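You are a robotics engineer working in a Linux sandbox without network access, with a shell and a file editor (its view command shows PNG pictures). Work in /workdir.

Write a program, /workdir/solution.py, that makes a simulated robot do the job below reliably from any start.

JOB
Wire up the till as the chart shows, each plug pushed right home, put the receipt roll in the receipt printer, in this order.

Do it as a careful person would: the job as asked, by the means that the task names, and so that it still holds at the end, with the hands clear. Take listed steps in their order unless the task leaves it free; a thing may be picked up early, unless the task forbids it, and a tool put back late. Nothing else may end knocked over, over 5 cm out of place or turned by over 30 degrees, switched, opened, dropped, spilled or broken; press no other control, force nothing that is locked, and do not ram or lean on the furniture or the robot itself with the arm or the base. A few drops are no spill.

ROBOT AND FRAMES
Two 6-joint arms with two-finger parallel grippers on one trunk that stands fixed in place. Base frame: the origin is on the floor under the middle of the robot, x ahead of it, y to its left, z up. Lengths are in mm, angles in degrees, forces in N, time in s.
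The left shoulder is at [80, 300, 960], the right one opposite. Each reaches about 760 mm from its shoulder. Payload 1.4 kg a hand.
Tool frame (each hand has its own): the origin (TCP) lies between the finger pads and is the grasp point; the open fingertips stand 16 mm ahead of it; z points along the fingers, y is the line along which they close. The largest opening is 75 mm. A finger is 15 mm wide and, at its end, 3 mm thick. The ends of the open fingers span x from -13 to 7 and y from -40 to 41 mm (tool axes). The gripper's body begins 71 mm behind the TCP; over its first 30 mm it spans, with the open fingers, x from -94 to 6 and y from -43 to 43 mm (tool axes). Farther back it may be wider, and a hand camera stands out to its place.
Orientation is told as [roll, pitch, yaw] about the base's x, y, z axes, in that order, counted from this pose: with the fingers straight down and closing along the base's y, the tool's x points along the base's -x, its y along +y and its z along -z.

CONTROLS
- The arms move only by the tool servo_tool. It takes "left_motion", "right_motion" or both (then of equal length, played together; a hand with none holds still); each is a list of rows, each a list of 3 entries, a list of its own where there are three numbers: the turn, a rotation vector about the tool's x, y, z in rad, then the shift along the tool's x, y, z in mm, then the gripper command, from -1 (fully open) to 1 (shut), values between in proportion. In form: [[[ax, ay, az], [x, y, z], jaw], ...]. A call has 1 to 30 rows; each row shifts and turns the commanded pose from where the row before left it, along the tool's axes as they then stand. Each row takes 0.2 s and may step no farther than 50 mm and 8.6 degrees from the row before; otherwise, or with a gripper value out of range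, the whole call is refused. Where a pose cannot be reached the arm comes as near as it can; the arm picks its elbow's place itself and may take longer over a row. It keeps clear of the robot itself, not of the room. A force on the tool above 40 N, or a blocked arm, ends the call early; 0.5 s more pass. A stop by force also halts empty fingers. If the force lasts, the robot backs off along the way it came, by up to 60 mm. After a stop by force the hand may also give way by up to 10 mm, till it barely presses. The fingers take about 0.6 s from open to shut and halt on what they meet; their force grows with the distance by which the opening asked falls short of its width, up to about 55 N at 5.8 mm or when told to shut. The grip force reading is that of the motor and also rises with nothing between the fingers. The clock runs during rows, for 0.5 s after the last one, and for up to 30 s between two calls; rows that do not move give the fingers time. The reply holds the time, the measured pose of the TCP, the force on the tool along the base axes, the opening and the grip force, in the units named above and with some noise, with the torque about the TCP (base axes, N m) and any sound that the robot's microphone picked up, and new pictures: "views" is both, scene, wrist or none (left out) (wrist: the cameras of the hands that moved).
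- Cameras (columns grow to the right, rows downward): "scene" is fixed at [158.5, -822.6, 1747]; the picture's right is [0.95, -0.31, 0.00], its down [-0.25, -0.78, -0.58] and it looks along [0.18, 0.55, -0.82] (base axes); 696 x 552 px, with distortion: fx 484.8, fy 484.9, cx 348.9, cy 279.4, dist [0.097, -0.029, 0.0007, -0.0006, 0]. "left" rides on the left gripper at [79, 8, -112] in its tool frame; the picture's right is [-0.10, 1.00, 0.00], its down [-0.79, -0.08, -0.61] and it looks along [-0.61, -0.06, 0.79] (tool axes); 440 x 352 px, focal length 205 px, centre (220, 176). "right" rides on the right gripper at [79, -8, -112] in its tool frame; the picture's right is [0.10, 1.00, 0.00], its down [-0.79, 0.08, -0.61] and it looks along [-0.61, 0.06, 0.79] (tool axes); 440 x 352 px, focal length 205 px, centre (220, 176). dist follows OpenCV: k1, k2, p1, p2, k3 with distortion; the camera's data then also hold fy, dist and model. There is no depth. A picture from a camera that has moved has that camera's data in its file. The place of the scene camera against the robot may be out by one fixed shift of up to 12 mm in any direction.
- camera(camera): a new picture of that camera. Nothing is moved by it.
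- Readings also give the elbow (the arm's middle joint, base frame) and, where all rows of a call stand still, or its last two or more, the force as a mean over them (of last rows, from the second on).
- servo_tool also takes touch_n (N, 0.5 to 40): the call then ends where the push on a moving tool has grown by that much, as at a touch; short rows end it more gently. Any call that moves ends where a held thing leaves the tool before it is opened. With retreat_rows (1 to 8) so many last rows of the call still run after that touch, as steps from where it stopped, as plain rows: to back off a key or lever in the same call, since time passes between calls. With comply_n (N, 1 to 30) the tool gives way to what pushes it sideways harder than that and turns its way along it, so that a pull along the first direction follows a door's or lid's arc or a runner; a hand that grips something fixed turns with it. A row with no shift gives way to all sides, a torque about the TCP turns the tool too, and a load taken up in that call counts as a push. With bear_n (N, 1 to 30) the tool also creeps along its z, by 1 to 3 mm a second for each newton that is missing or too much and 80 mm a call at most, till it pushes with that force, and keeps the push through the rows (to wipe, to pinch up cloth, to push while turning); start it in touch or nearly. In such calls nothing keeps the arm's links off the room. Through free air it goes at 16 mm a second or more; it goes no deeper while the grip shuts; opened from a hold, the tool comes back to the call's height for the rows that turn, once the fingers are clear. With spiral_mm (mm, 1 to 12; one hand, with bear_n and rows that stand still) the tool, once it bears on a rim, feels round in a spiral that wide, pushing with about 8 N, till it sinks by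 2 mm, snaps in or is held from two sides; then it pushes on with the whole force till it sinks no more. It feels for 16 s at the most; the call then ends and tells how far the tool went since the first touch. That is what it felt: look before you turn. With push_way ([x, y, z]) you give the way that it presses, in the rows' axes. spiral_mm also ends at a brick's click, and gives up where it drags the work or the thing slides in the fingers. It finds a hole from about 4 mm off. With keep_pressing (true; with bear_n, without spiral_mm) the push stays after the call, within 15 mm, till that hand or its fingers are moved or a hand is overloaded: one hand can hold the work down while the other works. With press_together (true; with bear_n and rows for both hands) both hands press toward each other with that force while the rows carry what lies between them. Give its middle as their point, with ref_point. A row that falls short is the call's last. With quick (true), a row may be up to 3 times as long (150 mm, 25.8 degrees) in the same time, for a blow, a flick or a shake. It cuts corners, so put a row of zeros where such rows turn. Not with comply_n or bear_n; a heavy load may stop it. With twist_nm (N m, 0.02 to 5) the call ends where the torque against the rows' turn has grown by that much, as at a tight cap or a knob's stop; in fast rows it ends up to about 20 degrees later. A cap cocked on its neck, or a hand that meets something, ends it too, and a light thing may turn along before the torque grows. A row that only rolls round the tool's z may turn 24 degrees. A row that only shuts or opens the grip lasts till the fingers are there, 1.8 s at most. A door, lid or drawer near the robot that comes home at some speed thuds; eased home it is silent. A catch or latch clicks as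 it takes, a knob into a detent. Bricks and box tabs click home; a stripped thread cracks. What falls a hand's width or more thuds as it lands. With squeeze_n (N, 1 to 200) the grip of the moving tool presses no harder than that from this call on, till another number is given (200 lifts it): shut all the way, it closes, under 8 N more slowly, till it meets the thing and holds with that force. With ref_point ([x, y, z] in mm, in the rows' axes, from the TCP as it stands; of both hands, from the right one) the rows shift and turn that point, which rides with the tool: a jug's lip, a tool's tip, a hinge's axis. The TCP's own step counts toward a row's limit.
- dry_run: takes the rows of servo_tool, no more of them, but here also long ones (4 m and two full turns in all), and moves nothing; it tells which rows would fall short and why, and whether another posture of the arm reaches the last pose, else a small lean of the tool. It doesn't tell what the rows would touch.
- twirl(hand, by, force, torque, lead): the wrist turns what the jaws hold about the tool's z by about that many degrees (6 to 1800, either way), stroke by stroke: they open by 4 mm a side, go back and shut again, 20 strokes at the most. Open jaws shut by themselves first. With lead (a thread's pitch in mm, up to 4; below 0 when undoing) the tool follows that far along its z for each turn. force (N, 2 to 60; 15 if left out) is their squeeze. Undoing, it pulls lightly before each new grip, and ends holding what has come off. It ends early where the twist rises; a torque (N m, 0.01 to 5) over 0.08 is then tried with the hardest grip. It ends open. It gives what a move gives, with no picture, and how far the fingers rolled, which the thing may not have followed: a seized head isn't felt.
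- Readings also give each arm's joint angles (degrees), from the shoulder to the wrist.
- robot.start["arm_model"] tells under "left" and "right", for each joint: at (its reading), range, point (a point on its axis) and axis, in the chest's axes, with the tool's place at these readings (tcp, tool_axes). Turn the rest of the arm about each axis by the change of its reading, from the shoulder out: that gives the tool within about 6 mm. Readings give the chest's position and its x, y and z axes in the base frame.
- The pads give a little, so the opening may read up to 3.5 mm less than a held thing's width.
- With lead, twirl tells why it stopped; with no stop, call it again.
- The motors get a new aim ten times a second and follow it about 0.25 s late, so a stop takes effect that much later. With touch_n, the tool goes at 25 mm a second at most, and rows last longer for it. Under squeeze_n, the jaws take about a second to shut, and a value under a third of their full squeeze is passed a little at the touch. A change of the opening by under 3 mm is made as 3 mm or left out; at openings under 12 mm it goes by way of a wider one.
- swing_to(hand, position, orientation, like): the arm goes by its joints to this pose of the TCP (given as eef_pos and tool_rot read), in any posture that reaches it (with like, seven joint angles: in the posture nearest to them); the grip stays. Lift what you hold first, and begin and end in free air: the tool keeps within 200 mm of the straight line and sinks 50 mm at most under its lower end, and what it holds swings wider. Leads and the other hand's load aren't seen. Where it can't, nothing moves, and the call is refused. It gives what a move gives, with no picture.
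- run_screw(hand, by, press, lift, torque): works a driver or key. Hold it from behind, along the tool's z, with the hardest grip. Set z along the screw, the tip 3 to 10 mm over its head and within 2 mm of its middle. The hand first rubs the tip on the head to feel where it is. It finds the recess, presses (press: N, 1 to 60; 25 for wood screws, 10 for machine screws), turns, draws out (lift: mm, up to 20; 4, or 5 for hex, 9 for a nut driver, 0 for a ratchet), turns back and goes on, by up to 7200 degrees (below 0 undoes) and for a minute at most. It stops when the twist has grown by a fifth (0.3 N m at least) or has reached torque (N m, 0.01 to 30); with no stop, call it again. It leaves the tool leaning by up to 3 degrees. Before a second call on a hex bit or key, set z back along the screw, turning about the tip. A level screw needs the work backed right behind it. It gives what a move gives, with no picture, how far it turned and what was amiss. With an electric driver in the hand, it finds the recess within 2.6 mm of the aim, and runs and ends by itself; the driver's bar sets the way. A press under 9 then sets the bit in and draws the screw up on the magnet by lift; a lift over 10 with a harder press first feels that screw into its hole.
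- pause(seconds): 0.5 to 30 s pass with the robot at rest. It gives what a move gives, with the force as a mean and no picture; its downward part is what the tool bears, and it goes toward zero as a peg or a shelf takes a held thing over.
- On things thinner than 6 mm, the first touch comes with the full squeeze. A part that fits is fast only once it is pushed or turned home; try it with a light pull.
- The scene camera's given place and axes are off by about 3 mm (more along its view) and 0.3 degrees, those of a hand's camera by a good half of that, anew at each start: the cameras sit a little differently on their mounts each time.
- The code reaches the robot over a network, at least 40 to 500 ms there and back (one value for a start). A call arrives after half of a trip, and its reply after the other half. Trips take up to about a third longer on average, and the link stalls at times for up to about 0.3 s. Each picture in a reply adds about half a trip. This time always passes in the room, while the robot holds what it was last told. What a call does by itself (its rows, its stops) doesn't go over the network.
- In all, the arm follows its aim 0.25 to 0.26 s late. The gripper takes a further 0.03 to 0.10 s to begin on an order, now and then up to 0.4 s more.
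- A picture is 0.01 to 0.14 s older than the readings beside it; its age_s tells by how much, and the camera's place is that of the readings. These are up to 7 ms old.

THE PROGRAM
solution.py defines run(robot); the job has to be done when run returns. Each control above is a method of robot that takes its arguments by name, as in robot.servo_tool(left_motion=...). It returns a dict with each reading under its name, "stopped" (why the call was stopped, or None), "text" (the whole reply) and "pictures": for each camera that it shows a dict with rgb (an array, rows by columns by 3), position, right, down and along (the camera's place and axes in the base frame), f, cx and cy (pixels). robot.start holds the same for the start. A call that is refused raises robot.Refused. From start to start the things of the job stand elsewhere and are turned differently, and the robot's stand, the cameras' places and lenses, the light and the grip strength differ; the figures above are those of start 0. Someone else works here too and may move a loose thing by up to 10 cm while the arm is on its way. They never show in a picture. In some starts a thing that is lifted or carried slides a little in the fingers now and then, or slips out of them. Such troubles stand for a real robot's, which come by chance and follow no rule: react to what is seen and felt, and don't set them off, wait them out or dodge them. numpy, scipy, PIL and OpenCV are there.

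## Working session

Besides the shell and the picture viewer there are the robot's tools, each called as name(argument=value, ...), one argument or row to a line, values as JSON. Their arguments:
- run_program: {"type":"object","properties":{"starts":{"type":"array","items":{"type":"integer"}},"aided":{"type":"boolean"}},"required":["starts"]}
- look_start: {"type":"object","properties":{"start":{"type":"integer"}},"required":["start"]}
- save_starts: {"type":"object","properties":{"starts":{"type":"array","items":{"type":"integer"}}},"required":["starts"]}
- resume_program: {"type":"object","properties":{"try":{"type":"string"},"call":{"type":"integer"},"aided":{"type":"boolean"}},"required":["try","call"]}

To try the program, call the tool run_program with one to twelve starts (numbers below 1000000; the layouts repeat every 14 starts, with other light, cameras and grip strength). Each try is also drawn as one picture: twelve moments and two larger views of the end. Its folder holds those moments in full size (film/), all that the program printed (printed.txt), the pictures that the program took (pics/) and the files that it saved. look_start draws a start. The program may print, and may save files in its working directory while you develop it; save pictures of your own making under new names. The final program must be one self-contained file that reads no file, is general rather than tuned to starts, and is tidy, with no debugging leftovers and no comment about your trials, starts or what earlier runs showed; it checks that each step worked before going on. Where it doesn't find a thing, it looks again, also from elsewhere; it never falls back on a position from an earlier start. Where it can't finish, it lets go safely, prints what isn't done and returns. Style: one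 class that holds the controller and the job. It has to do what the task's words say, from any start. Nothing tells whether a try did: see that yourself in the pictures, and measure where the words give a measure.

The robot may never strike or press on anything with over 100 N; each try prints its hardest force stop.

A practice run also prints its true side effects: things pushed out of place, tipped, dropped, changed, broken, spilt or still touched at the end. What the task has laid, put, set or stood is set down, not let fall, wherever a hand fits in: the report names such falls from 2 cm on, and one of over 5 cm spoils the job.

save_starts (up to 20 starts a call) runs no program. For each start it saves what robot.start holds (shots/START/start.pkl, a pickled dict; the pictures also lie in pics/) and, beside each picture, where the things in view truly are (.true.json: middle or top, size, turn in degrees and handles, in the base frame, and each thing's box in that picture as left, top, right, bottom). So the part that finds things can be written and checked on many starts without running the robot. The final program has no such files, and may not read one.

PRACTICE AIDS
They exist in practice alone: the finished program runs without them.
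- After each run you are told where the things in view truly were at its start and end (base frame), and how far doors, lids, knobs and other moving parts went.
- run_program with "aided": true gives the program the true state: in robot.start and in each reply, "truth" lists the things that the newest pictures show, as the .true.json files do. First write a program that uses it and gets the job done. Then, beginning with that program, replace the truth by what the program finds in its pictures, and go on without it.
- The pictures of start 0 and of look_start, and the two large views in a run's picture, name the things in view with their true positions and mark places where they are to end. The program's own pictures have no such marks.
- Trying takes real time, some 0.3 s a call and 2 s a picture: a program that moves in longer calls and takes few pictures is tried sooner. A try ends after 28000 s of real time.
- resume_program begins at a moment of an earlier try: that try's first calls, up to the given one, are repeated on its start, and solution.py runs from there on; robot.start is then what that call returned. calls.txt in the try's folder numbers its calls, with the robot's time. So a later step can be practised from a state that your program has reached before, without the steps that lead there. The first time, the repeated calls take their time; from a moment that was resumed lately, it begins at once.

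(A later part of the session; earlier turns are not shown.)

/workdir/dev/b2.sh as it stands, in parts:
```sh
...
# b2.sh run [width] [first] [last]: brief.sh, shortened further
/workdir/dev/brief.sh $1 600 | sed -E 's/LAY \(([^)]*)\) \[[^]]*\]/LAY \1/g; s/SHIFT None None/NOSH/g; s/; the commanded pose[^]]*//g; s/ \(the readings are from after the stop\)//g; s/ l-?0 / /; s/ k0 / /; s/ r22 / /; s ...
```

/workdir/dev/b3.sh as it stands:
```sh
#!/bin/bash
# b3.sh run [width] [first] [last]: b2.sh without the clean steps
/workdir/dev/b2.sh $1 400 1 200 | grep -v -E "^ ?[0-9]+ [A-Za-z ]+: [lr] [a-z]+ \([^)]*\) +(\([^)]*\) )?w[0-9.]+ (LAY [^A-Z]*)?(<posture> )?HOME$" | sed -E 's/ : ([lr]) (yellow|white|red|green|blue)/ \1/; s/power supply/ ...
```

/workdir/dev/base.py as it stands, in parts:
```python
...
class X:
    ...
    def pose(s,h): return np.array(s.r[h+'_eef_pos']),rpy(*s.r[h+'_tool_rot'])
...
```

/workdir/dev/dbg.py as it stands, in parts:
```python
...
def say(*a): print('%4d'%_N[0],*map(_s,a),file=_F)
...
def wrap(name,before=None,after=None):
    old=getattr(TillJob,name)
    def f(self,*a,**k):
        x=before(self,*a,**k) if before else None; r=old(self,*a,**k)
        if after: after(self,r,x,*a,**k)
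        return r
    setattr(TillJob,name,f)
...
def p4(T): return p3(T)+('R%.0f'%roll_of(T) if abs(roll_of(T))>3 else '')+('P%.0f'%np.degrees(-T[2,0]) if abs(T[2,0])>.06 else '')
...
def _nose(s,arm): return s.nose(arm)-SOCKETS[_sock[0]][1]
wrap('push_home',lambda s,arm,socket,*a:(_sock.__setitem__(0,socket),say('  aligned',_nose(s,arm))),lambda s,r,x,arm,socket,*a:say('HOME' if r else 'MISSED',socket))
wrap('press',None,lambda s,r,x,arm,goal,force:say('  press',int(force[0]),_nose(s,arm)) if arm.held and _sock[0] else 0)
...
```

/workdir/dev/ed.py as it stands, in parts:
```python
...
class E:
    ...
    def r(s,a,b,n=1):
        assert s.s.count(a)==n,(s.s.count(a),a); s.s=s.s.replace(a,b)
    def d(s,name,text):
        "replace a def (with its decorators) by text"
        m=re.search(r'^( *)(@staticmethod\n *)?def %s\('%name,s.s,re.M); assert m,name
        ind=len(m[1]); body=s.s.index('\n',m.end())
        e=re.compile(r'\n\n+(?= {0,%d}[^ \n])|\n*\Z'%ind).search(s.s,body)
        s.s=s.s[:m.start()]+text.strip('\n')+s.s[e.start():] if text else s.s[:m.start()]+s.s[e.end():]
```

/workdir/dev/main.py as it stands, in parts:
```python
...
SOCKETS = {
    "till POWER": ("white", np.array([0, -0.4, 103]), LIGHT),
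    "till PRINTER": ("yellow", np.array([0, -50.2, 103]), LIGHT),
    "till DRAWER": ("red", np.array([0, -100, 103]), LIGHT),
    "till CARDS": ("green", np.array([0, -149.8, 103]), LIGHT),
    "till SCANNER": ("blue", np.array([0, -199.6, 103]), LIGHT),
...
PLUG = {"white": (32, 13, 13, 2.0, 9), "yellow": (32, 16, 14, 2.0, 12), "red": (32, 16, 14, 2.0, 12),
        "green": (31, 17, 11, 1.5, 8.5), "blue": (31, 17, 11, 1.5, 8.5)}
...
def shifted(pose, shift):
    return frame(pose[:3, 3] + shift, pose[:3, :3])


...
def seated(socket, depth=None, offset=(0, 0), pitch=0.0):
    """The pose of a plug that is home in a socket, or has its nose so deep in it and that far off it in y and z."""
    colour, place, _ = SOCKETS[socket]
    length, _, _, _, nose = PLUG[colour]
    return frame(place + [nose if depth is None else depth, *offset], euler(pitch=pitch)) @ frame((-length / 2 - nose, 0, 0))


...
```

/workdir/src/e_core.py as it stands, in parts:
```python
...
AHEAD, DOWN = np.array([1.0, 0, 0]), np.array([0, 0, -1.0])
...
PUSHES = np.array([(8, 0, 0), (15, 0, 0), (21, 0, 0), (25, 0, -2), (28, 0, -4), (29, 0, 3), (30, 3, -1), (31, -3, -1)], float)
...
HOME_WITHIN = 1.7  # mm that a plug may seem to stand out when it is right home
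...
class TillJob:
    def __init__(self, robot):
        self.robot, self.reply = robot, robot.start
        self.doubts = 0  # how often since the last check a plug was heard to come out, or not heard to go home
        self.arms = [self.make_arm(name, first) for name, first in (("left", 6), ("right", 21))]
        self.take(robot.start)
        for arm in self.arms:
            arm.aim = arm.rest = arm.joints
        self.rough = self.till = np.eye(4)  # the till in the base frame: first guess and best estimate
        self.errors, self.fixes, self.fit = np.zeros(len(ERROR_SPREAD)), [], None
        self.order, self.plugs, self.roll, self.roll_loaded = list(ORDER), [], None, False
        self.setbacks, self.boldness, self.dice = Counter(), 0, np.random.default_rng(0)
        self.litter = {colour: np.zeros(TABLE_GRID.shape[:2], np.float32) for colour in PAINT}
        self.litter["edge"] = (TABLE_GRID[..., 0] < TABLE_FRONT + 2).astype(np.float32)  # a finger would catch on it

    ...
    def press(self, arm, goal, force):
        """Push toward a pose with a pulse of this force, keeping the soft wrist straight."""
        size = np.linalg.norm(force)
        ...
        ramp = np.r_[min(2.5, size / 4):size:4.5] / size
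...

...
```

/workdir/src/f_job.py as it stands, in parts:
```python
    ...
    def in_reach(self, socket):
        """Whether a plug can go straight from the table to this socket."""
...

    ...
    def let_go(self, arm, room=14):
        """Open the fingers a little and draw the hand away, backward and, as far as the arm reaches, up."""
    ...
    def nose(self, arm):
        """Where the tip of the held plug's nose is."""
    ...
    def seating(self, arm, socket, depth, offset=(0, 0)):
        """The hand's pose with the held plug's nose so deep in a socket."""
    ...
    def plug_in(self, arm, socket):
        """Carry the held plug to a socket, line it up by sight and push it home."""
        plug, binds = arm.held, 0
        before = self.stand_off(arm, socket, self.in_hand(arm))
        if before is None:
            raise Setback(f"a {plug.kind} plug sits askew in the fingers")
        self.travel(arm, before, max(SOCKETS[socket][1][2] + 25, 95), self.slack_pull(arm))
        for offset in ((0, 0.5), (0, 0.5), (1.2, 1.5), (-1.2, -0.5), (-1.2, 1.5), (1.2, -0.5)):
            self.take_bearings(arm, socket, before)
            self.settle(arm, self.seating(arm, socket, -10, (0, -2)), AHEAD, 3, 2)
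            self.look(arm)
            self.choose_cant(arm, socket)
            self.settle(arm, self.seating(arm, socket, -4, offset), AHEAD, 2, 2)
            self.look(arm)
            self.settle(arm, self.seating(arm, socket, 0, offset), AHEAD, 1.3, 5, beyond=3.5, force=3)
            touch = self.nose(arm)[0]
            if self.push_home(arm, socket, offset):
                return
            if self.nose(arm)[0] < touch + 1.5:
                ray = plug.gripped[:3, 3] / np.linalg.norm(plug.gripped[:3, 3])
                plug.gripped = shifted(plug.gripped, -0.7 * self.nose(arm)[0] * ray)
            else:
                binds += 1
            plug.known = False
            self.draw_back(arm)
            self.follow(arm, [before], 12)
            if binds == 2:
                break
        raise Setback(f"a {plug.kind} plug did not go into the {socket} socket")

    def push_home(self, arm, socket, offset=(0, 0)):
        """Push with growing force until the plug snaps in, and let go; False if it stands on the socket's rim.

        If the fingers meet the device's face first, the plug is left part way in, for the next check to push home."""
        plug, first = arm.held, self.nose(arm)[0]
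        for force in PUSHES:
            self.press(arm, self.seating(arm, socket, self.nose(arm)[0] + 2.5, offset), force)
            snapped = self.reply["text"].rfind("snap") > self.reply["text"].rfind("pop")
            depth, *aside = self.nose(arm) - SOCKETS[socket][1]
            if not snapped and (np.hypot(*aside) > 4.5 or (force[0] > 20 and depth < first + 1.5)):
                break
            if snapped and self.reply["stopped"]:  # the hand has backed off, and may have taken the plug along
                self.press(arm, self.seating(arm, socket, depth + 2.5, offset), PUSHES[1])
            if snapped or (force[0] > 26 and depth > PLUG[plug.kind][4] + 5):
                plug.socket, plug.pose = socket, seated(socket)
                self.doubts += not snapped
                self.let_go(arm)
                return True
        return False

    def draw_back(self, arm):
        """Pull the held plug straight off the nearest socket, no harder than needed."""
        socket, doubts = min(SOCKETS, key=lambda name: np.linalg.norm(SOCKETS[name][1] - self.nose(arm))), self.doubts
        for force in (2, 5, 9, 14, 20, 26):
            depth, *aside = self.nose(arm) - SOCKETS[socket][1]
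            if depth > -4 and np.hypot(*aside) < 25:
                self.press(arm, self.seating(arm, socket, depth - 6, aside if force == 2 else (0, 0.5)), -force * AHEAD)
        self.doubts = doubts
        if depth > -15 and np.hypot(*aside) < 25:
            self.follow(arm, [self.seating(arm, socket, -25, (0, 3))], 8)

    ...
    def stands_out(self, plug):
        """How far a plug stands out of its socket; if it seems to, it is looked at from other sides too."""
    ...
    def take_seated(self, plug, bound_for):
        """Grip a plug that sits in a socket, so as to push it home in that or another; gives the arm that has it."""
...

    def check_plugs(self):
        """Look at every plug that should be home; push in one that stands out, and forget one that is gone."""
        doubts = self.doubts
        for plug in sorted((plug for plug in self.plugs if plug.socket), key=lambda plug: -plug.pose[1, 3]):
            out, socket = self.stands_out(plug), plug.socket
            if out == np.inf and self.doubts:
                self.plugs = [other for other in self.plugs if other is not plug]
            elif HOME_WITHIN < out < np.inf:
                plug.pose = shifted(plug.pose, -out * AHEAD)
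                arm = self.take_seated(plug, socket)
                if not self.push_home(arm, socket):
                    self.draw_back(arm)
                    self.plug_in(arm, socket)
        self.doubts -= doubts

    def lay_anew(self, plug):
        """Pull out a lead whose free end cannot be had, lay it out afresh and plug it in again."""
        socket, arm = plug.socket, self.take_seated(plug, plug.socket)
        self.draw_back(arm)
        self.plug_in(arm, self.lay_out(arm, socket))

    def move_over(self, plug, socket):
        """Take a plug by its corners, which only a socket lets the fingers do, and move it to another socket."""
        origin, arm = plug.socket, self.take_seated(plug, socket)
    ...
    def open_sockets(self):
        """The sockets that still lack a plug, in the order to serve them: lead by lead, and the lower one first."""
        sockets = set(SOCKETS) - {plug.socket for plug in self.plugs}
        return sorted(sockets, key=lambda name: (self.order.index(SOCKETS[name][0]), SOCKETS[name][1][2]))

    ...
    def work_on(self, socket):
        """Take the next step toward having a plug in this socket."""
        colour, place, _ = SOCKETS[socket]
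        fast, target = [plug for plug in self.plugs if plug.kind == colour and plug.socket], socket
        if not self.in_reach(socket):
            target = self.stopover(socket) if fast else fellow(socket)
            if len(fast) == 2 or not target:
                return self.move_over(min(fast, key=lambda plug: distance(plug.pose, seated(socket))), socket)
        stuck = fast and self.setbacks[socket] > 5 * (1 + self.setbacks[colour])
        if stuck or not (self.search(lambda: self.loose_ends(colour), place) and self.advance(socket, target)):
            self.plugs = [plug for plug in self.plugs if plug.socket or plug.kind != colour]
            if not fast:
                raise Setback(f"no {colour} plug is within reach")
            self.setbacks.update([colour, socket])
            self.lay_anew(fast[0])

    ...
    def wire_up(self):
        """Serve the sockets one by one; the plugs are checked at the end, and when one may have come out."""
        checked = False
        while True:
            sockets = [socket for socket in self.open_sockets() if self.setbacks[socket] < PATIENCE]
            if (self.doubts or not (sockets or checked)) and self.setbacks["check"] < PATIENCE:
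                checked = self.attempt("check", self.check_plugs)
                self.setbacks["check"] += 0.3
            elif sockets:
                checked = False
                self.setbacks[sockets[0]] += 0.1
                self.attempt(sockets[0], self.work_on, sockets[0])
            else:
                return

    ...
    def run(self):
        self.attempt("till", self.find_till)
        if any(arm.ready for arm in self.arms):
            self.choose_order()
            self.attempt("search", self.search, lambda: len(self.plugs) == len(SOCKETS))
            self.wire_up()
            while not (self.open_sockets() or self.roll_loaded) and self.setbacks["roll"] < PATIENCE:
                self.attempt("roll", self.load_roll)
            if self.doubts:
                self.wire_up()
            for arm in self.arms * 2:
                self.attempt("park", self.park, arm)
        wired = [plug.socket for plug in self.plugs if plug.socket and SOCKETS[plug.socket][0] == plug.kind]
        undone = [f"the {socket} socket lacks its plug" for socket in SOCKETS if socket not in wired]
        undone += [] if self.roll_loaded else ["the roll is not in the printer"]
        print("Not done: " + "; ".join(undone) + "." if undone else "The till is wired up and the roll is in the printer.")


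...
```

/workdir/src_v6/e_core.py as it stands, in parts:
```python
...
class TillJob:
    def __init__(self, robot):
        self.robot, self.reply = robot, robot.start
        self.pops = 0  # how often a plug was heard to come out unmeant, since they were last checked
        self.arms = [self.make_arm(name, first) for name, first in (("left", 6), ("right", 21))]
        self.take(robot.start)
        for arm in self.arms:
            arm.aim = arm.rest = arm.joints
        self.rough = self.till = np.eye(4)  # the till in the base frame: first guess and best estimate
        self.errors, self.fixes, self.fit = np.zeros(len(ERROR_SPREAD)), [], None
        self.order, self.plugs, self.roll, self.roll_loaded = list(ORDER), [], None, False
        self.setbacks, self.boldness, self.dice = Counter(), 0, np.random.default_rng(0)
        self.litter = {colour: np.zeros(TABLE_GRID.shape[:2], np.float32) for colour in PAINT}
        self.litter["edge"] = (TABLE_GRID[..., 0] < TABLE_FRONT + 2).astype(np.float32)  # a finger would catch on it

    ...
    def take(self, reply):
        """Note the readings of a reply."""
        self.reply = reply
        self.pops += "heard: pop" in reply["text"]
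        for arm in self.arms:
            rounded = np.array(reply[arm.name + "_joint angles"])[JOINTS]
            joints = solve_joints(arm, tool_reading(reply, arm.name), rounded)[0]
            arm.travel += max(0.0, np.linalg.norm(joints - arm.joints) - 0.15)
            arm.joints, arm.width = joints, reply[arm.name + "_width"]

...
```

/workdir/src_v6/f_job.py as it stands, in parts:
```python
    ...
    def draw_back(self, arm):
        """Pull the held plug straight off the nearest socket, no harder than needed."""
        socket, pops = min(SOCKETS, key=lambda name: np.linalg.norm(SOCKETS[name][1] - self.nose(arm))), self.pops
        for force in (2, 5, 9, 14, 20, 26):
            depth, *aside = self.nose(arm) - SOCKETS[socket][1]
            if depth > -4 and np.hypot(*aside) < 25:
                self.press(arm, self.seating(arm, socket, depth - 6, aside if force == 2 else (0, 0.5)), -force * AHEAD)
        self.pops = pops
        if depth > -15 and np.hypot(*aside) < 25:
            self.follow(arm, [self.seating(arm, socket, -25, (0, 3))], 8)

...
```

```bash
cd /workdir && cat > /tmp/e1.py <<'E'
import sys; sys.path.insert(0,'/workdir/dev')
from ed import E
with E('src/f_job.py') as e:
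    e.d('push_home','''
    def push_home(self, arm, socket, offset=(0, 0)):
        """Push with growing force until the plug snaps in or sticks part way, and let go; False if it does not go in."""
        plug, first = arm.held, self.nose(arm)[0]
        for force in PUSHES:
            self.press(arm, self.seating(arm, socket, self.nose(arm)[0] + 2.5, offset), force)
            plug.home = self.reply["text"].rfind("snap") > self.reply["text"].rfind("pop")
            depth, *aside = self.nose(arm) - SOCKETS[socket][1]
            if plug.home:
                if self.reply["stopped"]:  # the hand has backed off, and may have taken the plug along
                    self.press(arm, self.seating(arm, socket, depth + 2.5, offset), PUSHES[1])
                break
            if np.hypot(*aside) > 4.5 or (force[0] > 20 and depth < first + 1.5):
                return False
            if force[0] > 26 and depth > PLUG[plug.kind][4] + 5:
                break  # the fingers have met the device's face
        if not plug.home and depth < first + 4:
            return False
        plug.socket, plug.pose = socket, seated(socket)
        self.let_go(arm)
        return True
''')
    e.d('check_plugs','''
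    def check_plugs(self):
        """Look whether the plugs are home; one that is hidden counts as home unless a plug was heard to come out."""
        pops = self.pops
        for plug in sorted((plug for plug in self.plugs if plug.socket and plug.home), key=lambda plug: -plug.pose[1, 3]):
            out = self.stands_out(plug)
            plug.home = out < HOME_WITHIN or (out == np.inf and not pops)
        self.pops -= pops

    def reseat(self, plug):
        """Grip a plug anew that is not right home, and push it in; forget it if it can be neither seen nor gripped."""
        socket, out = plug.socket, self.stands_out(plug)
        self.setbacks[socket] += 0.5
        plug.pose = shifted(seated(socket), -AHEAD * (out if out < np.inf else 3))
        try:
            arm = self.take_seated(plug, socket)
        except Setback:
            self.plugs = [other for other in self.plugs if other is not plug or out < np.inf]
            raise
        if not self.push_home(arm, socket):
            self.draw_back(arm)
            self.plug_in(arm, socket)
''')
    e.s=e.s.replace('self.doubts','self.pops').replace('socket, doubts = min(','socket, pops = min(').replace('self.pops = doubts','self.pops = pops')
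    e.r('''        """The sockets that still lack a plug, in the order to serve them: lead by lead, and the lower one first."""
        sockets = set(SOCKETS) - {plug.socket for plug in self.plugs}
''','''        """The sockets with no plug home in them, in the order to serve them: lead by lead, and the lower one first."""
        sockets = set(SOCKETS) - {plug.socket for plug in self.plugs if plug.socket and plug.home}
''')
    e.r('''        if not self.in_reach(socket):
            target =''','''        for plug in fast:
            if plug.socket == socket or not (plug.home or len(fast) == 2):
                return self.reseat(plug)
        if not self.in_reach(socket):
            target =''')
    e.r('''                self.setbacks["check"] += 0.3
''','')
    e.r('wired = [plug.socket for plug in self.plugs if plug.socket and SOCKETS[plug.socket][0] == plug.kind]',
        'wired = [plug.socket for plug in self.plugs if plug.socket and plug.home and SOCKETS[plug.socket][0] == plug.kind]')
with E('src/e_core.py') as e:
    e.r('self.doubts = 0  # how often since the last check a plug was heard to come out, or not heard to go home','self.pops = 0  # how often a plug was heard to come out unmeant, since they were last checked')
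    e.r('self.doubts +=','self.pops +=')
E
python /tmp/e1.py; grep -n "doubts" src/*.py; sed -i "s/say('HOME' if r else 'MISSED',socket))/say('HOME' if r and [p for p in s.plugs if p.socket==socket and p.home] else 'STUCK MISSED' if r else 'MISSED',socket))/" dev/dbg.py; grep -n "STUCK" dev/dbg.py | cut -c1-80; cat dev/b2.sh
```

```text
50:wrap('push_home',lambda s,arm,socket,*a:(_sock.__setitem__(0,socket),say('  a
#!/bin/bash
# b2.sh run [width] [first] [last]: brief.sh, shortened further
/workdir/dev/brief.sh $1 600 | sed -E 's/LAY \(([^)]*)\) \[[^]]*\]/LAY \1/g; s/SHIFT None None/NOSH/g; s/; the commanded pose[^]]*//g; s/ \(the readings are from after the stop\)//g; s/ l-?0 / /; s/ k0 / /; s/ r22 / /; s/ u0\)/)/; s/ [0-9]+ (SB|LAY|SHIFT|NOSH|!!)/ \1/g; s/stopped in row [0-9]+ \((left|right) hand\): //g; s/the arm was //g; s/hand on something //g; s/!! \[.([^]]*)\]/<\1>/g; s/heard: //g; s/the force on the tool passed its limit at//g; s/lies on another face than it seemed to/otherface/g; s/ \|$//; s/<(left|right) : row [0-9]+ \(row [0-9]+: the arm can.t take that pose[^>]*>/<posture>/g; s/( out inf [0-9.]+)+/ OUT/g' | grep -v '^$' | cut -c1-${2:-170} | sed -n "${3:-1},${4:-25}p"
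```

```bash
cd /workdir && cat > /tmp/e1.py <<'E'
import sys; sys.path.insert(0,'/workdir/dev')
from ed import E
with E('src/f_job.py') as e:
    e.r('''        loose = [SimpleNamespace(kind=colour, pose=fit.pose, socket=None, share=fit.share, fresh=True)
                 for colour, fit in found]
''','''        loose = [loose_plug(colour, fit.pose, fit.share, fresh=True) for colour, fit in found]
''')
    e.r('far = SimpleNamespace(kind=plug.kind, socket=None, share=0.5, fresh=False)','far = loose_plug(plug.kind, None, 0.5, fresh=False)')
    e.r('if plug.socket and plug.home','if plug.home',3)
    e.r('thing.sightings, thing.known, thing.cant = [], False, 0','thing.sightings, thing.known, thing.cant, thing.home = [], False, 0, False')
with E('src/e_core.py') as e:
    e.r('''def is_plain(grip):''','''def loose_plug(colour, pose, share, fresh):
    """The record of a plug on the table: share tells how well it was seen, fresh that nothing has moved since."""
    return SimpleNamespace(kind=colour, pose=pose, share=share, fresh=fresh, socket=None, home=False)


def is_plain(grip):''')
E
python /tmp/e1.py; cat >> dev/dbg.py <<'E'
wrap('rake',lambda s,plug:say('RAKE',p4(plug.pose)))
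wrap('reseat',lambda s,plug:say('!! reseat'))
E
./build.sh none.py; grep -n "\.home" src/*.py | cut -c1-170
```

```text
src/f_job.py:315:        thing.sightings, thing.known, thing.cant, thing.home = [], False, 0, False
src/f_job.py:499:            plug.home = self.reply["text"].rfind("snap") > self.reply["text"].rfind("pop")
src/f_job.py:501:            if plug.home:
src/f_job.py:509:        if not plug.home and depth < first + 4:
src/f_job.py:563:        for plug in sorted((plug for plug in self.plugs if plug.home), key=lambda plug: -plug.pose[1, 3]):
src/f_job.py:565:            plug.home = out < HOME_WITHIN or (out == np.inf and not pops)
src/f_job.py:611:        sockets = set(SOCKETS) - {plug.socket for plug in self.plugs if plug.home}
src/f_job.py:643:            if plug.socket == socket or not (plug.home or len(fast) == 2):
src/f_job.py:807:        wired = [plug.socket for plug in self.plugs if plug.home and SOCKETS[plug.socket][0] == plug.kind]
```

run_program(
  starts=[210,211,212,213,214,215,216,218,220,221,222,223],
)

```text
start 210: the program ran to its end; ended at 3293 s after 1260 calls; force stops 0; side effects: till lead white a on the floor; till lead white b on the floor; picture: runs/039_start210/film.png
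truly, at the start (base frame, mm): white lead middle [470.0, 142.0, 744.0]; white plug middle [459.0, -31.0, 746.0], turned 177.0 degrees; white plug middle [472.0, 316.0, 747.0], turned 1.0 degrees; yellow lead middle [490.0, 69.0, 745.0]; yellow plug middle [512.0, -102.0, 747.0], turned -178.0 degrees; yellow plug middle [442.0, 237.0, 748.0], turned 21.0 degrees; red lead middle [463.0, -346.0, 743.0]; red plug middle [449.0, -171.0, 747.0], turned 4.0 degrees; red plug middle [476.0, -521.0, 747.0], turned -176.0 degrees; green lead middle [369.0, -476.0, 743.0]; green plug middle [369.0, -302.0, 745.0], turned 0.0 degrees; green plug middle [369.0, -649.0, 745.0], turned 180.0 degrees; blue lead middle [521.0, -382.0, 743.0]; blue plug middle [521.0, -208.0, 745.0], turned 0.0 degrees; blue plug middle [521.0, -555.0, 745.0], turned 180.0 degrees; receipt roll middle [500.0, 225.0, 769.0], turned 0.0 degrees
truly, at the end (base frame, mm): white lead middle [345.0, 133.0, 7.0]; white plug middle [234.0, 83.0, 8.0], turned -110.0 degrees; white plug middle [285.0, 232.0, 6.0], turned -115.0 degrees; yellow lead middle [444.0, -47.0, 809.0]; yellow plug middle [527.0, 29.0, 780.0], turned -88.0 degrees; yellow plug middle [530.0, -149.0, 843.0], turned -93.0 degrees; red lead middle [438.0, -219.0, 792.0]; red plug middle [531.0, -200.0, 843.0], turned -90.0 degrees; red plug middle [531.0, -260.0, 780.0], turned -90.0 degrees; green lead middle [450.0, -313.0, 787.0]; green plug middle [528.0, -250.0, 843.0], turned -90.0 degrees; green plug middle [528.0, -405.0, 780.0], turned -90.0 degrees; blue lead middle [459.0, -405.0, 792.0]; blue plug middle [529.0, -300.0, 843.0], turned -90.0 degrees; blue plug middle [529.0, -515.0, 780.0], turned -90.0 degrees; receipt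 roll middle [500.0, 225.0, 769.0], turned 0.0 degrees
Not done: the till POWER socket lacks its plug; the power supply socket lacks its plug; the roll is not in the printer.

start 211: the program ran to its end; ended at 979 s after 364 calls; force stops 0; side effects: none; picture: runs/039_start211/film.png
truly, at the start (base frame, mm): white lead middle [345.0, 136.0, 743.0]; white plug middle [312.0, -35.0, 746.0], turned 169.0 degrees; white plug middle [377.0, 306.0, 746.0], turned -11.0 degrees; yellow lead middle [419.0, 135.0, 744.0]; yellow plug middle [408.0, -43.0, 747.0], turned 173.0 degrees; yellow plug middle [450.0, 305.0, 747.0], turned -7.0 degrees; red lead middle [416.0, -395.0, 743.0]; red plug middle [417.0, -226.0, 747.0], turned -11.0 degrees; red plug middle [426.0, -567.0, 747.0], turned 177.0 degrees; green lead middle [305.0, -370.0, 743.0]; green plug middle [303.0, -197.0, 745.0], turned 1.0 degrees; green plug middle [307.0, -544.0, 745.0], turned -179.0 degrees; blue lead middle [450.0, -496.0, 745.0]; blue plug middle [438.0, -330.0, 746.0], turned -8.0 degrees; blue plug middle [454.0, -661.0, 745.0], turned 167.0 degrees; receipt roll middle [450.0, 225.0, 769.0], turned 0.0 degrees
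truly, at the end (base frame, mm): white lead middle [412.0, 18.0, 798.0]; white plug middle [479.0, -100.0, 843.0], turned -90.0 degrees; yellow lead middle [396.0, -54.0, 796.0]; yellow plug middle [481.0, 30.0, 780.0], turned -90.0 degrees; yellow plug middle [481.0, -150.0, 843.0], turned -90.0 degrees; red lead middle [388.0, -218.0, 792.0]; red plug middle [480.0, -200.0, 843.0], turned -89.0 degrees; red plug middle [480.0, -260.0, 779.0], turned -90.0 degrees; green lead middle [398.0, -316.0, 786.0]; green plug middle [479.0, -250.0, 843.0], turned -90.0 degrees; green plug middle [479.0, -405.0, 780.0], turned -90.0 degrees; blue lead middle [413.0, -398.0, 789.0]; blue plug middle [479.0, -300.0, 843.0], turned -90.0 degrees; blue plug middle [479.0, -515.0, 780.0], turned -90.0 degrees; receipt roll middle [551.0, 28.0, 804.0], turned -1.0 degrees; receipt printer top [550.0, 30.0, 780.0], turned -90.0 degrees
The till is wired up and the roll is in the printer.

start 212: the program ran to its end; ended at 906 s after 338 calls; force stops 0; side effects: none; picture: runs/039_start212/film.png
truly, at the start (base frame, mm): white lead middle [327.0, 206.0, 743.0]; white plug middle [347.0, 33.0, 746.0], turned -173.0 degrees; white plug middle [307.0, 378.0, 746.0], turned 7.0 degrees; yellow lead middle [419.0, 111.0, 743.0]; yellow plug middle [445.0, -62.0, 747.0], turned -171.0 degrees; yellow plug middle [393.0, 285.0, 747.0], turned 8.0 degrees; red lead middle [469.0, -342.0, 743.0]; red plug middle [459.0, -167.0, 747.0], turned 3.0 degrees; red plug middle [479.0, -517.0, 747.0], turned -177.0 degrees; green lead middle [313.0, -277.0, 743.0]; green plug middle [310.0, -103.0, 745.0], turned 1.0 degrees; green plug middle [316.0, -450.0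, 745.0], turned -179.0 degrees; blue lead middle [415.0, -340.0, 743.0]; blue plug middle [393.0, -168.0, 745.0], turned 7.0 degrees; blue plug middle [437.0, -512.0, 745.0], turned -173.0 degrees; receipt roll middle [450.0, 325.0, 769.0], turned 0.0 degrees
truly, at the end (base frame, mm): white lead middle [413.0, 118.0, 795.0]; white plug middle [479.0, 0.0, 842.0], turned -90.0 degrees; white plug middle [479.0, 235.0, 770.0], turned -90.0 degrees; yellow lead middle [397.0, 46.0, 796.0]; yellow plug middle [481.0, -50.0, 843.0], turned -90.0 degrees; yellow plug middle [481.0, 130.0, 780.0], turned -90.0 degrees; red lead middle [388.0, -123.0, 792.0]; red plug middle [480.0, -160.0, 780.0], turned -90.0 degrees; red plug middle [481.0, -100.0, 843.0], turned -90.0 degrees; green lead middle [397.0, -217.0, 788.0]; green plug middle [478.0, -150.0, 843.0], turned -90.0 degrees; green plug middle [479.0, -305.0, 780.0], turned -90.0 degrees; blue lead middle [413.0, -298.0, 788.0]; blue plug middle [479.0, -200.0, 843.0], turned -90.0 degrees; blue plug middle [479.0, -415.0, 780.0], turned -90.0 degrees; receipt roll middle [550.0, 129.0, 804.0], turned -1.0 degrees
The till is wired up and the roll is in the printer.

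start 213: the program ran to its end; ended at 1179 s after 425 calls; force stops 0; side effects: none; picture: runs/039_start213/film.png
truly, at the start (base frame, mm): white lead middle [395.0, 59.0, 743.0]; white plug middle [404.0, -112.0, 746.0], turned 177.0 degrees; white plug middle [395.0, 229.0, 747.0], turned -9.0 degrees; yellow lead middle [382.0, 196.0, 743.0]; yellow plug middle [390.0, 20.0, 748.0], turned -179.0 degrees; yellow plug middle [357.0, 371.0, 747.0], turned 10.0 degrees; red lead middle [443.0, -370.0, 743.0]; red plug middle [447.0, -195.0, 747.0], turned -1.0 degrees; red plug middle [439.0, -546.0, 747.0], turned 179.0 degrees; green lead middle [310.0, -366.0, 743.0]; green plug middle [325.0, -194.0, 745.0], turned -5.0 degrees; green plug middle [294.0, -539.0, 745.0], turned 175.0 degrees; blue lead middle [350.0, -282.0, 743.0]; blue plug middle [320.0, -110.0, 745.0], turned 5.0 degrees; blue plug middle [350.0, -455.0, 745.0], turned -175.0 degrees; receipt roll middle [450.0, 325.0, 769.0], turned 0.0 degrees
truly, at the end (base frame, mm): white lead middle [415.0, 113.0, 802.0]; white plug middle [479.0, 0.0, 843.0], turned -154.0 degrees; white plug middle [479.0, 235.0, 770.0], turned 90.0 degrees; yellow lead middle [398.0, 43.0, 790.0]; yellow plug middle [481.0, -50.0, 843.0], turned -90.0 degrees; yellow plug middle [481.0, 130.0, 780.0], turned -90.0 degrees; red lead middle [387.0, -130.0, 790.0]; red plug middle [481.0, -100.0, 843.0], turned -90.0 degrees; red plug middle [480.0, -160.0, 780.0], turned -90.0 degrees; green lead middle [398.0, -216.0, 787.0]; green plug middle [478.0, -150.0, 843.0], turned -90.0 degrees; green plug middle [479.0, -305.0, 780.0], turned -90.0 degrees; blue lead middle [407.0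, -302.0, 792.0]; blue plug middle [478.0, -200.0, 843.0], turned -90.0 degrees; blue plug middle [479.0, -415.0, 780.0], turned -90.0 degrees; receipt roll middle [550.0, 129.0, 804.0], turned 0.0 degrees
The till is wired up and the roll is in the printer.

start 214: the program ran to its end; ended at 957 s after 348 calls; force stops 0; side effects: none; picture: runs/039_start214/film.png
truly, at the start (base frame, mm): white lead middle [378.0, 143.0, 743.0]; white plug middle [376.0, -31.0, 746.0], turned 179.0 degrees; white plug middle [380.0, 317.0, 746.0], turned -1.0 degrees; yellow lead middle [530.0, 190.0, 743.0]; yellow plug middle [511.0, 13.0, 747.0], turned 178.0 degrees; yellow plug middle [523.0, 363.0, 747.0], turned -2.0 degrees; red lead middle [495.0, -411.0, 743.0]; red plug middle [512.0, -237.0, 747.0], turned -6.0 degrees; red plug middle [478.0, -586.0, 747.0], turned 174.0 degrees; green lead middle [358.0, -284.0, 743.0]; green plug middle [352.0, -110.0, 745.0], turned 2.0 degrees; green plug middle [364.0, -457.0, 745.0], turned -178.0 degrees; blue lead middle [435.0, -314.0, 743.0]; blue plug middle [440.0, -140.0, 745.0], turned -2.0 degrees; blue plug middle [430.0, -487.0, 745.0], turned 178.0 degrees; receipt roll middle [500.0, 275.0, 769.0], turned 0.0 degrees
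truly, at the end (base frame, mm): white lead middle [462.0, 70.0, 796.0]; white plug middle [528.0, -49.0, 843.0], turned -92.0 degrees; white plug middle [529.0, 185.0, 770.0], turned -90.0 degrees; yellow lead middle [445.0, -23.0, 797.0]; yellow plug middle [531.0, -100.0, 843.0], turned -90.0 degrees; yellow plug middle [531.0, 80.0, 780.0], turned -90.0 degrees; red lead middle [438.0, -171.0, 791.0]; red plug middle [531.0, -150.0, 843.0], turned -90.0 degrees; red plug middle [530.0, -210.0, 780.0], turned -90.0 degrees; green lead middle [448.0, -266.0, 787.0]; green plug middle [529.0, -200.0, 843.0], turned -90.0 degrees; green plug middle [528.0, -355.0, 780.0], turned -90.0 degrees; blue lead middle [464.0, -347.0, 788.0]; blue plug middle [529.0, -250.0, 843.0], turned -90.0 degrees; blue plug middle [529.0, -465.0, 780.0], turned -90.0 degrees; receipt roll middle [599.0, 82.0, 804.0], turned 0.0 degrees
The till is wired up and the roll is in the printer.

start 215: the program ran to its end; ended at 1428 s after 502 calls; force stops 0; side effects: none; picture: runs/039_start215/film.png
truly, at the start (base frame, mm): white lead middle [315.0, 7.0, 743.0]; white plug middle [318.0, -167.0, 746.0], turned -179.0 degrees; white plug middle [311.0, 181.0, 746.0], turned 1.0 degrees; yellow lead middle [408.0, 86.0, 743.0]; yellow plug middle [438.0, -87.0, 747.0], turned -170.0 degrees; yellow plug middle [379.0, 259.0, 747.0], turned 10.0 degrees; red lead middle [429.0, -407.0, 744.0]; red plug middle [400.0, -234.0, 747.0], turned 9.0 degrees; red plug middle [454.0, -580.0, 747.0], turned -174.0 degrees; green lead middle [309.0, -409.0, 743.0]; green plug middle [296.0, -236.0, 745.0], turned 4.0 degrees; green plug middle [322.0, -582.0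, 745.0], turned -176.0 degrees; blue lead middle [433.0, -424.0, 743.0]; blue plug middle [464.0, -253.0, 745.0], turned -10.0 degrees; blue plug middle [401.0, -594.0, 745.0], turned 169.0 degrees; receipt roll middle [450.0, 225.0, 769.0], turned 0.0 degrees
truly, at the end (base frame, mm): white lead middle [412.0, 19.0, 796.0]; white plug middle [479.0, -99.0, 843.0], turned -91.0 degrees; white plug middle [479.0, 135.0, 770.0], turned -90.0 degrees; yellow lead middle [397.0, -54.0, 795.0]; yellow plug middle [480.0, 30.0, 780.0], turned -90.0 degrees; yellow plug middle [481.0, -150.0, 843.0], turned -90.0 degrees; red lead middle [387.0, -225.0, 793.0]; red plug middle [481.0, -200.0, 843.0], turned -90.0 degrees; red plug middle [481.0, -260.0, 780.0], turned -90.0 degrees; green lead middle [398.0, -316.0, 787.0]; green plug middle [479.0, -250.0, 843.0], turned -90.0 degrees; green plug middle [478.0, -405.0, 780.0], turned -90.0 degrees; blue lead middle [413.0, -398.0, 788.0]; blue plug middle [478.0, -300.0, 843.0], turned -90.0 degrees; blue plug middle [478.0, -515.0, 780.0], turned -90.0 degrees; receipt roll middle [547.0, 31.0, 804.0], turned 0.0 degrees
The till is wired up and the roll is in the printer.

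start 216: the program ran to its end; ended at 1775 s after 623 calls; force stops 1, the hardest at 40 N; side effects: none; picture: runs/039_start216/film.png
truly, at the start (base frame, mm): white lead middle [414.0, 64.0, 743.0]; white plug middle [434.0, -109.0, 746.0], turned -173.0 degrees; white plug middle [394.0, 236.0, 746.0], turned 7.0 degrees; yellow lead middle [457.0, -13.0, 743.0]; yellow plug middle [456.0, -188.0, 747.0], turned 180.0 degrees; yellow plug middle [459.0, 163.0, 747.0], turned -1.0 degrees; red lead middle [425.0, -375.0, 743.0]; red plug middle [406.0, -202.0, 747.0], turned 5.0 degrees; red plug middle [444.0, -548.0, 747.0], turned -175.0 degrees; green lead middle [350.0, -300.0, 743.0]; green plug middle [353.0, -127.0, 745.0], turned -1.0 degrees; green plug middle [347.0, -474.0, 745.0], turned 179.0 degrees; blue lead middle [416.0, -447.0, 744.0]; blue plug middle [447.0, -276.0, 746.0], turned -12.0 degrees; blue plug middle [403.0, -620.0, 745.0], turned 180.0 degrees; receipt roll middle [450.0, 275.0, 769.0], turned 0.0 degrees
truly, at the end (base frame, mm): white lead middle [412.0, 68.0, 798.0]; white plug middle [479.0, -50.0, 843.0], turned -90.0 degrees; white plug middle [479.0, 185.0, 770.0], turned -90.0 degrees; yellow lead middle [399.0, -7.0, 790.0]; yellow plug middle [481.0, 80.0, 780.0], turned -90.0 degrees; yellow plug middle [481.0, -100.0, 843.0], turned -90.0 degrees; red lead middle [388.0, -187.0, 793.0]; red plug middle [480.0, -210.0, 780.0], turned -90.0 degrees; red plug middle [481.0, -150.0, 843.0], turned -90.0 degrees; green lead middle [399.0, -265.0, 786.0]; green plug middle [479.0, -200.0, 843.0], turned -90.0 degrees; green plug middle [479.0, -355.0, 780.0], turned -90.0 degrees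; blue lead middle [364.0, -557.0, 760.0]; blue plug middle [374.0, -708.0, 748.0], turned 14.0 degrees; blue plug middle [479.0, -465.0, 780.0], turned 90.0 degrees; receipt roll middle [450.0, 275.0, 769.0], turned 0.0 degrees
Not done: the till SCANNER socket lacks its plug; the roll is not in the printer.

start 218: the program ran to its end; ended at 1084 s after 399 calls; force stops 0; side effects: none; picture: runs/039_start218/film.png
truly, at the start (base frame, mm): white lead middle [306.0, 188.0, 743.0]; white plug middle [312.0, 15.0, 746.0], turned -178.0 degrees; yellow lead middle [376.0, 136.0, 743.0]; yellow plug middle [365.0, -39.0, 747.0], turned 176.0 degrees; yellow plug middle [388.0, 311.0, 747.0], turned -4.0 degrees; red lead middle [458.0, -291.0, 743.0]; red plug middle [450.0, -116.0, 747.0], turned 3.0 degrees; red plug middle [467.0, -466.0, 747.0], turned -177.0 degrees; green lead middle [309.0, -271.0, 743.0]; green plug middle [299.0, -97.0, 745.0], turned 3.0 degrees; green plug middle [319.0, -444.0, 745.0], turned -177.0 degrees; blue lead middle [372.0, -287.0, 743.0]; blue plug middle [360.0, -114.0, 745.0], turned 4.0 degrees; blue plug middle [383.0, -460.0, 745.0], turned -176.0 degrees; receipt roll middle [450.0, 325.0, 769.0], turned 0.0 degrees; receipt printer top [550.0, 130.0, 780.0], turned -90.0 degrees
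truly, at the end (base frame, mm): white lead middle [413.0, 118.0, 795.0]; white plug middle [479.0, 0.0, 843.0], turned -90.0 degrees; white plug middle [479.0, 235.0, 770.0], turned -90.0 degrees; yellow lead middle [397.0, 45.0, 796.0]; yellow plug middle [481.0, -50.0, 843.0], turned -90.0 degrees; yellow plug middle [480.0, 130.0, 780.0], turned -90.0 degrees; red lead middle [387.0, -120.0, 793.0]; red plug middle [481.0, -100.0, 843.0], turned -90.0 degrees; red plug middle [481.0, -160.0, 780.0], turned -90.0 degrees; green lead middle [399.0, -214.0, 786.0]; green plug middle [479.0, -150.0, 843.0], turned -90.0 degrees; green plug middle [478.0, -305.0, 780.0], turned -90.0 degrees; blue lead middle [413.0, -298.0, 788.0]; blue plug middle [478.0, -200.0, 843.0], turned -90.0 degrees; blue plug middle [478.0, -415.0, 780.0], turned -90.0 degrees; receipt roll middle [551.0, 129.0, 804.0], turned 0.0 degrees
The till is wired up and the roll is in the printer.

start 220: the program ran to its end; ended at 1118 s after 372 calls; force stops 0; side effects: none; picture: runs/039_start220/film.png
truly, at the start (base frame, mm): white lead middle [354.0, 120.0, 743.0]; white plug middle [343.0, -53.0, 746.0], turned 177.0 degrees; white plug middle [364.0, 293.0, 746.0], turned -3.0 degrees; yellow lead middle [448.0, 162.0, 743.0]; yellow plug middle [486.0, -9.0, 747.0], turned -168.0 degrees; yellow plug middle [411.0, 333.0, 747.0], turned 12.0 degrees; red lead middle [515.0, -411.0, 743.0]; red plug middle [487.0, -238.0, 747.0], turned 9.0 degrees; red plug middle [544.0, -584.0, 747.0], turned -171.0 degrees; green lead middle [355.0, -384.0, 743.0]; green plug middle [369.0, -211.0, 745.0], turned -5.0 degrees; green plug middle [340.0, -557.0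, 745.0], turned 175.0 degrees; blue lead middle [448.0, -309.0, 743.0]; blue plug middle [486.0, -140.0, 745.0], turned -12.0 degrees; blue plug middle [411.0, -478.0, 745.0], turned 168.0 degrees; receipt roll middle [500.0, 275.0, 769.0], turned 0.0 degrees
truly, at the end (base frame, mm): white lead middle [462.0, 68.0, 796.0]; white plug middle [529.0, -50.0, 842.0], turned -90.0 degrees; white plug middle [529.0, 185.0, 770.0], turned -89.0 degrees; yellow lead middle [449.0, -6.0, 790.0]; yellow plug middle [531.0, -100.0, 843.0], turned -90.0 degrees; yellow plug middle [531.0, 80.0, 780.0], turned -90.0 degrees; red lead middle [440.0, -164.0, 796.0]; red plug middle [531.0, -210.0, 780.0], turned -90.0 degrees; red plug middle [530.0, -150.0, 842.0], turned -89.0 degrees; green lead middle [448.0, -266.0, 787.0]; green plug middle [529.0, -200.0, 843.0], turned -90.0 degrees; green plug middle [528.0, -355.0, 780.0], turned -90.0 degrees; blue lead middle [464.0, -348.0, 788.0]; blue plug middle [529.0, -250.0, 843.0], turned -90.0 degrees; blue plug middle [529.0, -465.0, 780.0], turned -90.0 degrees; receipt roll middle [605.0, 80.0, 804.0], turned 0.0 degrees
The till is wired up and the roll is in the printer.

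start 221: the program ran to its end; ended at 1513 s after 473 calls; force stops 0; side effects: none; picture: runs/039_start221/film.png
truly, at the start (base frame, mm): white lead middle [312.0, 176.0, 743.0]; white plug middle [298.0, 2.0, 746.0], turned 175.0 degrees; white plug middle [326.0, 349.0, 746.0], turned -5.0 degrees; yellow lead middle [388.0, 175.0, 743.0]; yellow plug middle [407.0, 0.0, 747.0], turned -174.0 degrees; yellow plug middle [369.0, 349.0, 747.0], turned 6.0 degrees; red lead middle [438.0, -216.0, 743.0]; red plug middle [454.0, -41.0, 747.0], turned -5.0 degrees; red plug middle [422.0, -391.0, 747.0], turned 175.0 degrees; green lead middle [300.0, -246.0, 743.0]; green plug middle [307.0, -73.0, 745.0], turned -2.0 degrees; green plug middle [293.0, -420.0, 745.0], turned 178.0 degrees; blue lead middle [485.0, -363.0, 743.0]; blue plug middle [451.0, -194.0, 745.0], turned 11.0 degrees; blue plug middle [516.0, -535.0, 745.0], turned -169.0 degrees; receipt roll middle [450.0, 375.0, 769.0], turned 0.0 degrees
truly, at the end (base frame, mm): white lead middle [316.0, 283.0, 735.0]; white plug middle [226.0, 282.0, 618.0], turned 48.0 degrees; white plug middle [479.0, 285.0, 770.0], turned -90.0 degrees; yellow lead middle [397.0, 96.0, 796.0]; yellow plug middle [481.0, 0.0, 843.0], turned -90.0 degrees; yellow plug middle [481.0, 180.0, 780.0], turned -90.0 degrees; red lead middle [388.0, -73.0, 791.0]; red plug middle [481.0, -50.0, 843.0], turned -90.0 degrees; red plug middle [481.0, -110.0, 780.0], turned -90.0 degrees; green lead middle [398.0, -166.0, 787.0]; green plug middle [478.0, -100.0, 843.0], turned -90.0 degrees; green plug middle [478.0, -255.0, 780.0], turned -90.0 degrees; blue lead middle [408.0, -255.0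, 801.0]; blue plug middle [478.0, -150.0, 843.0], turned -90.0 degrees; blue plug middle [478.0, -365.0, 780.0], turned -90.0 degrees; receipt roll middle [450.0, 375.0, 769.0], turned 0.0 degrees
Not done: the till POWER socket lacks its plug; the roll is not in the printer.

start 222: the program ran to its end; ended at 1438 s after 471 calls; force stops 0; side effects: none; picture: runs/039_start222/film.png
truly, at the start (base frame, mm): white lead middle [329.0, 200.0, 743.0]; white plug middle [318.0, 373.0, 746.0], turned 4.0 degrees; yellow lead middle [440.0, 90.0, 743.0]; yellow plug middle [465.0, -84.0, 747.0], turned -172.0 degrees; yellow plug middle [416.0, 264.0, 747.0], turned 8.0 degrees; red lead middle [378.0, -210.0, 744.0]; red plug middle [402.0, -35.0, 747.0], turned -6.0 degrees; red plug middle [356.0, -385.0, 747.0], turned 176.0 degrees; green lead middle [432.0, -371.0, 744.0]; green plug middle [467.0, -200.0, 745.0], turned -2.0 degrees; green plug middle [375.0, -535.0, 745.0], turned 164.0 degrees; blue lead middle [406.0, -269.0, 743.0]; blue plug middle [365.0, -108.0, 745.0], turned 2.0 degrees; blue plug middle [448.0, -428.0, 745.0], turned -178.0 degrees; receipt roll middle [450.0, 375.0, 769.0], turned 0.0 degrees; wiring chart middle [810.0, 320.0, 873.0], turned -88.0 degrees
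truly, at the end (base frame, mm): white lead middle [413.0, 168.0, 794.0]; white plug middle [479.0, 50.0, 842.0], turned -91.0 degrees; white plug middle [479.0, 285.0, 770.0], turned -90.0 degrees; yellow lead middle [397.0, 96.0, 795.0]; yellow plug middle [481.0, 0.0, 843.0], turned -90.0 degrees; yellow plug middle [480.0, 180.0, 780.0], turned -90.0 degrees; red lead middle [389.0, -72.0, 791.0]; red plug middle [481.0, -110.0, 780.0], turned -90.0 degrees; red plug middle [481.0, -50.0, 843.0], turned -90.0 degrees; green lead middle [400.0, -164.0, 786.0]; green plug middle [479.0, -100.0, 843.0], turned -90.0 degrees; green plug middle [478.0, -255.0, 780.0], turned -90.0 degrees; blue lead middle [413.0, -248.0, 789.0]; blue plug middle [478.0, -150.0, 843.0], turned -90.0 degrees; blue plug middle [478.0, -365.0, 780.0], turned -90.0 degrees; receipt roll middle [552.0, 180.0, 804.0], turned 0.0 degrees
The till is wired up and the roll is in the printer.

start 223: the program ran to its end; ended at 1154 s after 425 calls; force stops 0; side effects: none; picture: runs/039_start223/film.png
truly, at the start (base frame, mm): white lead middle [317.0, 158.0, 743.0]; white plug middle [302.0, -15.0, 746.0], turned 175.0 degrees; white plug middle [332.0, 331.0, 746.0], turned -5.0 degrees; yellow lead middle [469.0, -22.0, 743.0]; yellow plug middle [468.0, -197.0, 747.0], turned 180.0 degrees; yellow plug middle [470.0, 154.0, 747.0], turned 0.0 degrees; red lead middle [463.0, -409.0, 743.0]; red plug middle [432.0, -237.0, 747.0], turned 10.0 degrees; red plug middle [494.0, -582.0, 747.0], turned -170.0 degrees; green lead middle [329.0, -297.0, 743.0]; green plug middle [313.0, -124.0, 745.0], turned 5.0 degrees; green plug middle [344.0, -469.0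, 745.0], turned -175.0 degrees; blue lead middle [368.0, -380.0, 743.0]; blue plug middle [368.0, -207.0, 745.0], turned 0.0 degrees; blue plug middle [368.0, -553.0, 745.0], turned 180.0 degrees; receipt roll middle [450.0, 275.0, 769.0], turned 0.0 degrees
truly, at the end (base frame, mm): white lead middle [413.0, 68.0, 796.0]; white plug middle [479.0, -50.0, 843.0], turned -90.0 degrees; white plug middle [479.0, 185.0, 770.0], turned -90.0 degrees; yellow lead middle [397.0, -4.0, 795.0]; yellow plug middle [481.0, -100.0, 843.0], turned -90.0 degrees; yellow plug middle [481.0, 80.0, 780.0], turned -90.0 degrees; red lead middle [387.0, -179.0, 794.0]; red plug middle [481.0, -210.0, 780.0], turned -90.0 degrees; red plug middle [481.0, -150.0, 843.0], turned -90.0 degrees; green lead middle [398.0, -265.0, 787.0]; green plug middle [479.0, -200.0, 843.0], turned -90.0 degrees; green plug middle [479.0, -355.0, 780.0], turned -90.0 degrees; blue lead middle [413.0, -348.0, 788.0]; blue plug middle [478.0, -250.0, 843.0], turned -90.0 degrees; blue plug middle [478.0, -465.0, 780.0], turned -90.0 degrees; receipt roll middle [551.0, 80.0, 804.0], turned 0.0 degrees
The till is wired up and the roll is in the printer.
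```

```bash
cd /workdir; for s in 210 216 221; do echo == $s; dev/b3.sh 039_start$s 200 1 16; done
```

```text
== 210
 SH(-70 0/-88)
 23 printer l (-32 0/-88) (t35 l18 s0) w14.7
 96 psu l (-86 68/-92) (t43 r12 s-3) w12.0 LAY -185 12/-70 M M M M M M SB did not go into the power supply socket
 200 psu l (-72 251/0)  w12.0 LAY -185 12/-70 M M M M M M SB did not go into the power supply socket
 307 psu l (-87 245/-8) (t48.5 s-3) w12.0 LAY -185 12/-70 M M M M M SB sits askew in <thud, thud'> SB no white plug is within reach SB no white plug is within reach SB no white plug is within reach SB
1011 drawer r (-68 -418/-82) (t48.5 s-10) w15.0 |1022 LAY -135 -411/-70 HOME
1042 DRAWER r (-176 -417/-91) (t43 s-10) w15.0 M HOME
1077 cr r (-177 -550/-88)  w15.9 |1085 LAY -135 -556/-70 HOME
1104 CARDS r (-130 -531/-56)  w15.6 M M HOME |1157 SH(-70 -456/-89)
1157 scanner r (-24 -456/-89) (t0 l18 r12 s0) w17.1
1172 scanner r (-69 -462/-91) (t48.5 k12 s-3) w15.9 |1180 LAY -135 -666/-70 HOME
1199 SCANNER r (-141 -705/-86)  w15.6 M HOME out 2.60 0.93 out 2.13 0.98
1260 END 3293.00 real 2124 cpu 292 {'psu': 15, 'POWER': 15}
== 216
 SH(-70 182/89)
 21 printer l (-36 212/89) (t20 l10 k180 s0) SB has moved
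 131 drawer r (-89 -153/96) (t48.5 k-12 s-10) w15.1 LAY -110 -424/-70 HOME SH(-190 -418/-102)
 159 DRAWER r (-165 -448/-102)R-24 (t20 l-18 s0) SB otherface
 170 DRAWER r (-168 -450 10/-102)R55 (t48.5 l39 k-12 r12 s-3) SB has moved SH(-186 -409/-97)
 172 DRAWER r (-161 -439/-97) (t20 s0 u7.7) w14.8
 209 cr r (-125 -420/-89) (t43 s1) SB missed
 220 cr r (-128 -420/-89) (t43 k-12 s-3) SB missed
 231 cr r (-132 -421/-93) (t43 s-7) SB missed
 242 cr r (-136 -422/-92) (t43 k-12 s-3) SB missed
 253 cr r (-141 -422/-97) (t48.5 s-3) SB missed
 264 cr r (-146 -422/-97) (t43 s-7) SB missed
 275 cr r (-150 -422/-96)  < 40 N> w16.0 LAY -135 -556/-70 M HOME
 341 scanner r (-111 -498/-56) (t48.5 s-3) SB lies tipped SH(-113 -497/-56) -35.00
 343 scanner r (-113 -497/-56)R-90 (t0 r12 s0) w10.1
 357 scanner r (-105 -498/-58) (t43 s-7) SB lies tipped SH(-108 -502/-58) 145.00
== 221
 21 printer l (-123 297/95)  w15.0 LAY -135 -121/-70 HOME SH(-118 -151/-83)
 51 PRINTER r (-168 -121/-83) (t20 k180 s0 u7.7) w15.1
 124 POWER l (-87 244/0)  SB is not where it was SH(-139 302/125)
 132 POWER l (-139 242/-175) (t20 k180 s0) SB is not where it was SH(-162 348/140)
 156 POWER l (-112 228/170) (t20 k180 s0) SB is not where it was
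 164 POWER l (-80 244/-2) (t43 s-7) SB is not where it was
 172 POWER l (-83 243/-1) (t43 k12 s-3) SB is not where it was
 176 POWER l (-16 235 30/0) (t48.5 s-7) w11.7 <pop'> LAY -185 12/-70 HOME SH(-152 345/137)
 214 POWER l (-102 255/-163) (t35 k180 s0) SB is not where it was SH(-155 271/124)
 223 POWER l (-130 241/-176) (t20 k180 s0) SB is not where it was
 231 POWER l (-118 244/8) (t43 k12 s-3) SB is not where it was
 235 POWER l (-16 235 30/0) (t43 s-7) w12.1 <pop'> LAY -185 12/-70 HOME
 271 POWER l (-84 244/-1) (t48.5 s-3) SB is not where it was
 279 POWER l (-79 243/-1)  SB is not where it was
 287 POWER l (-107 245/5) (t43 s-7) SB is not where it was SH(-140 272/124)
 295 POWER l (-140 242/-176) (t0 k180 s0) SB is not where it was
```

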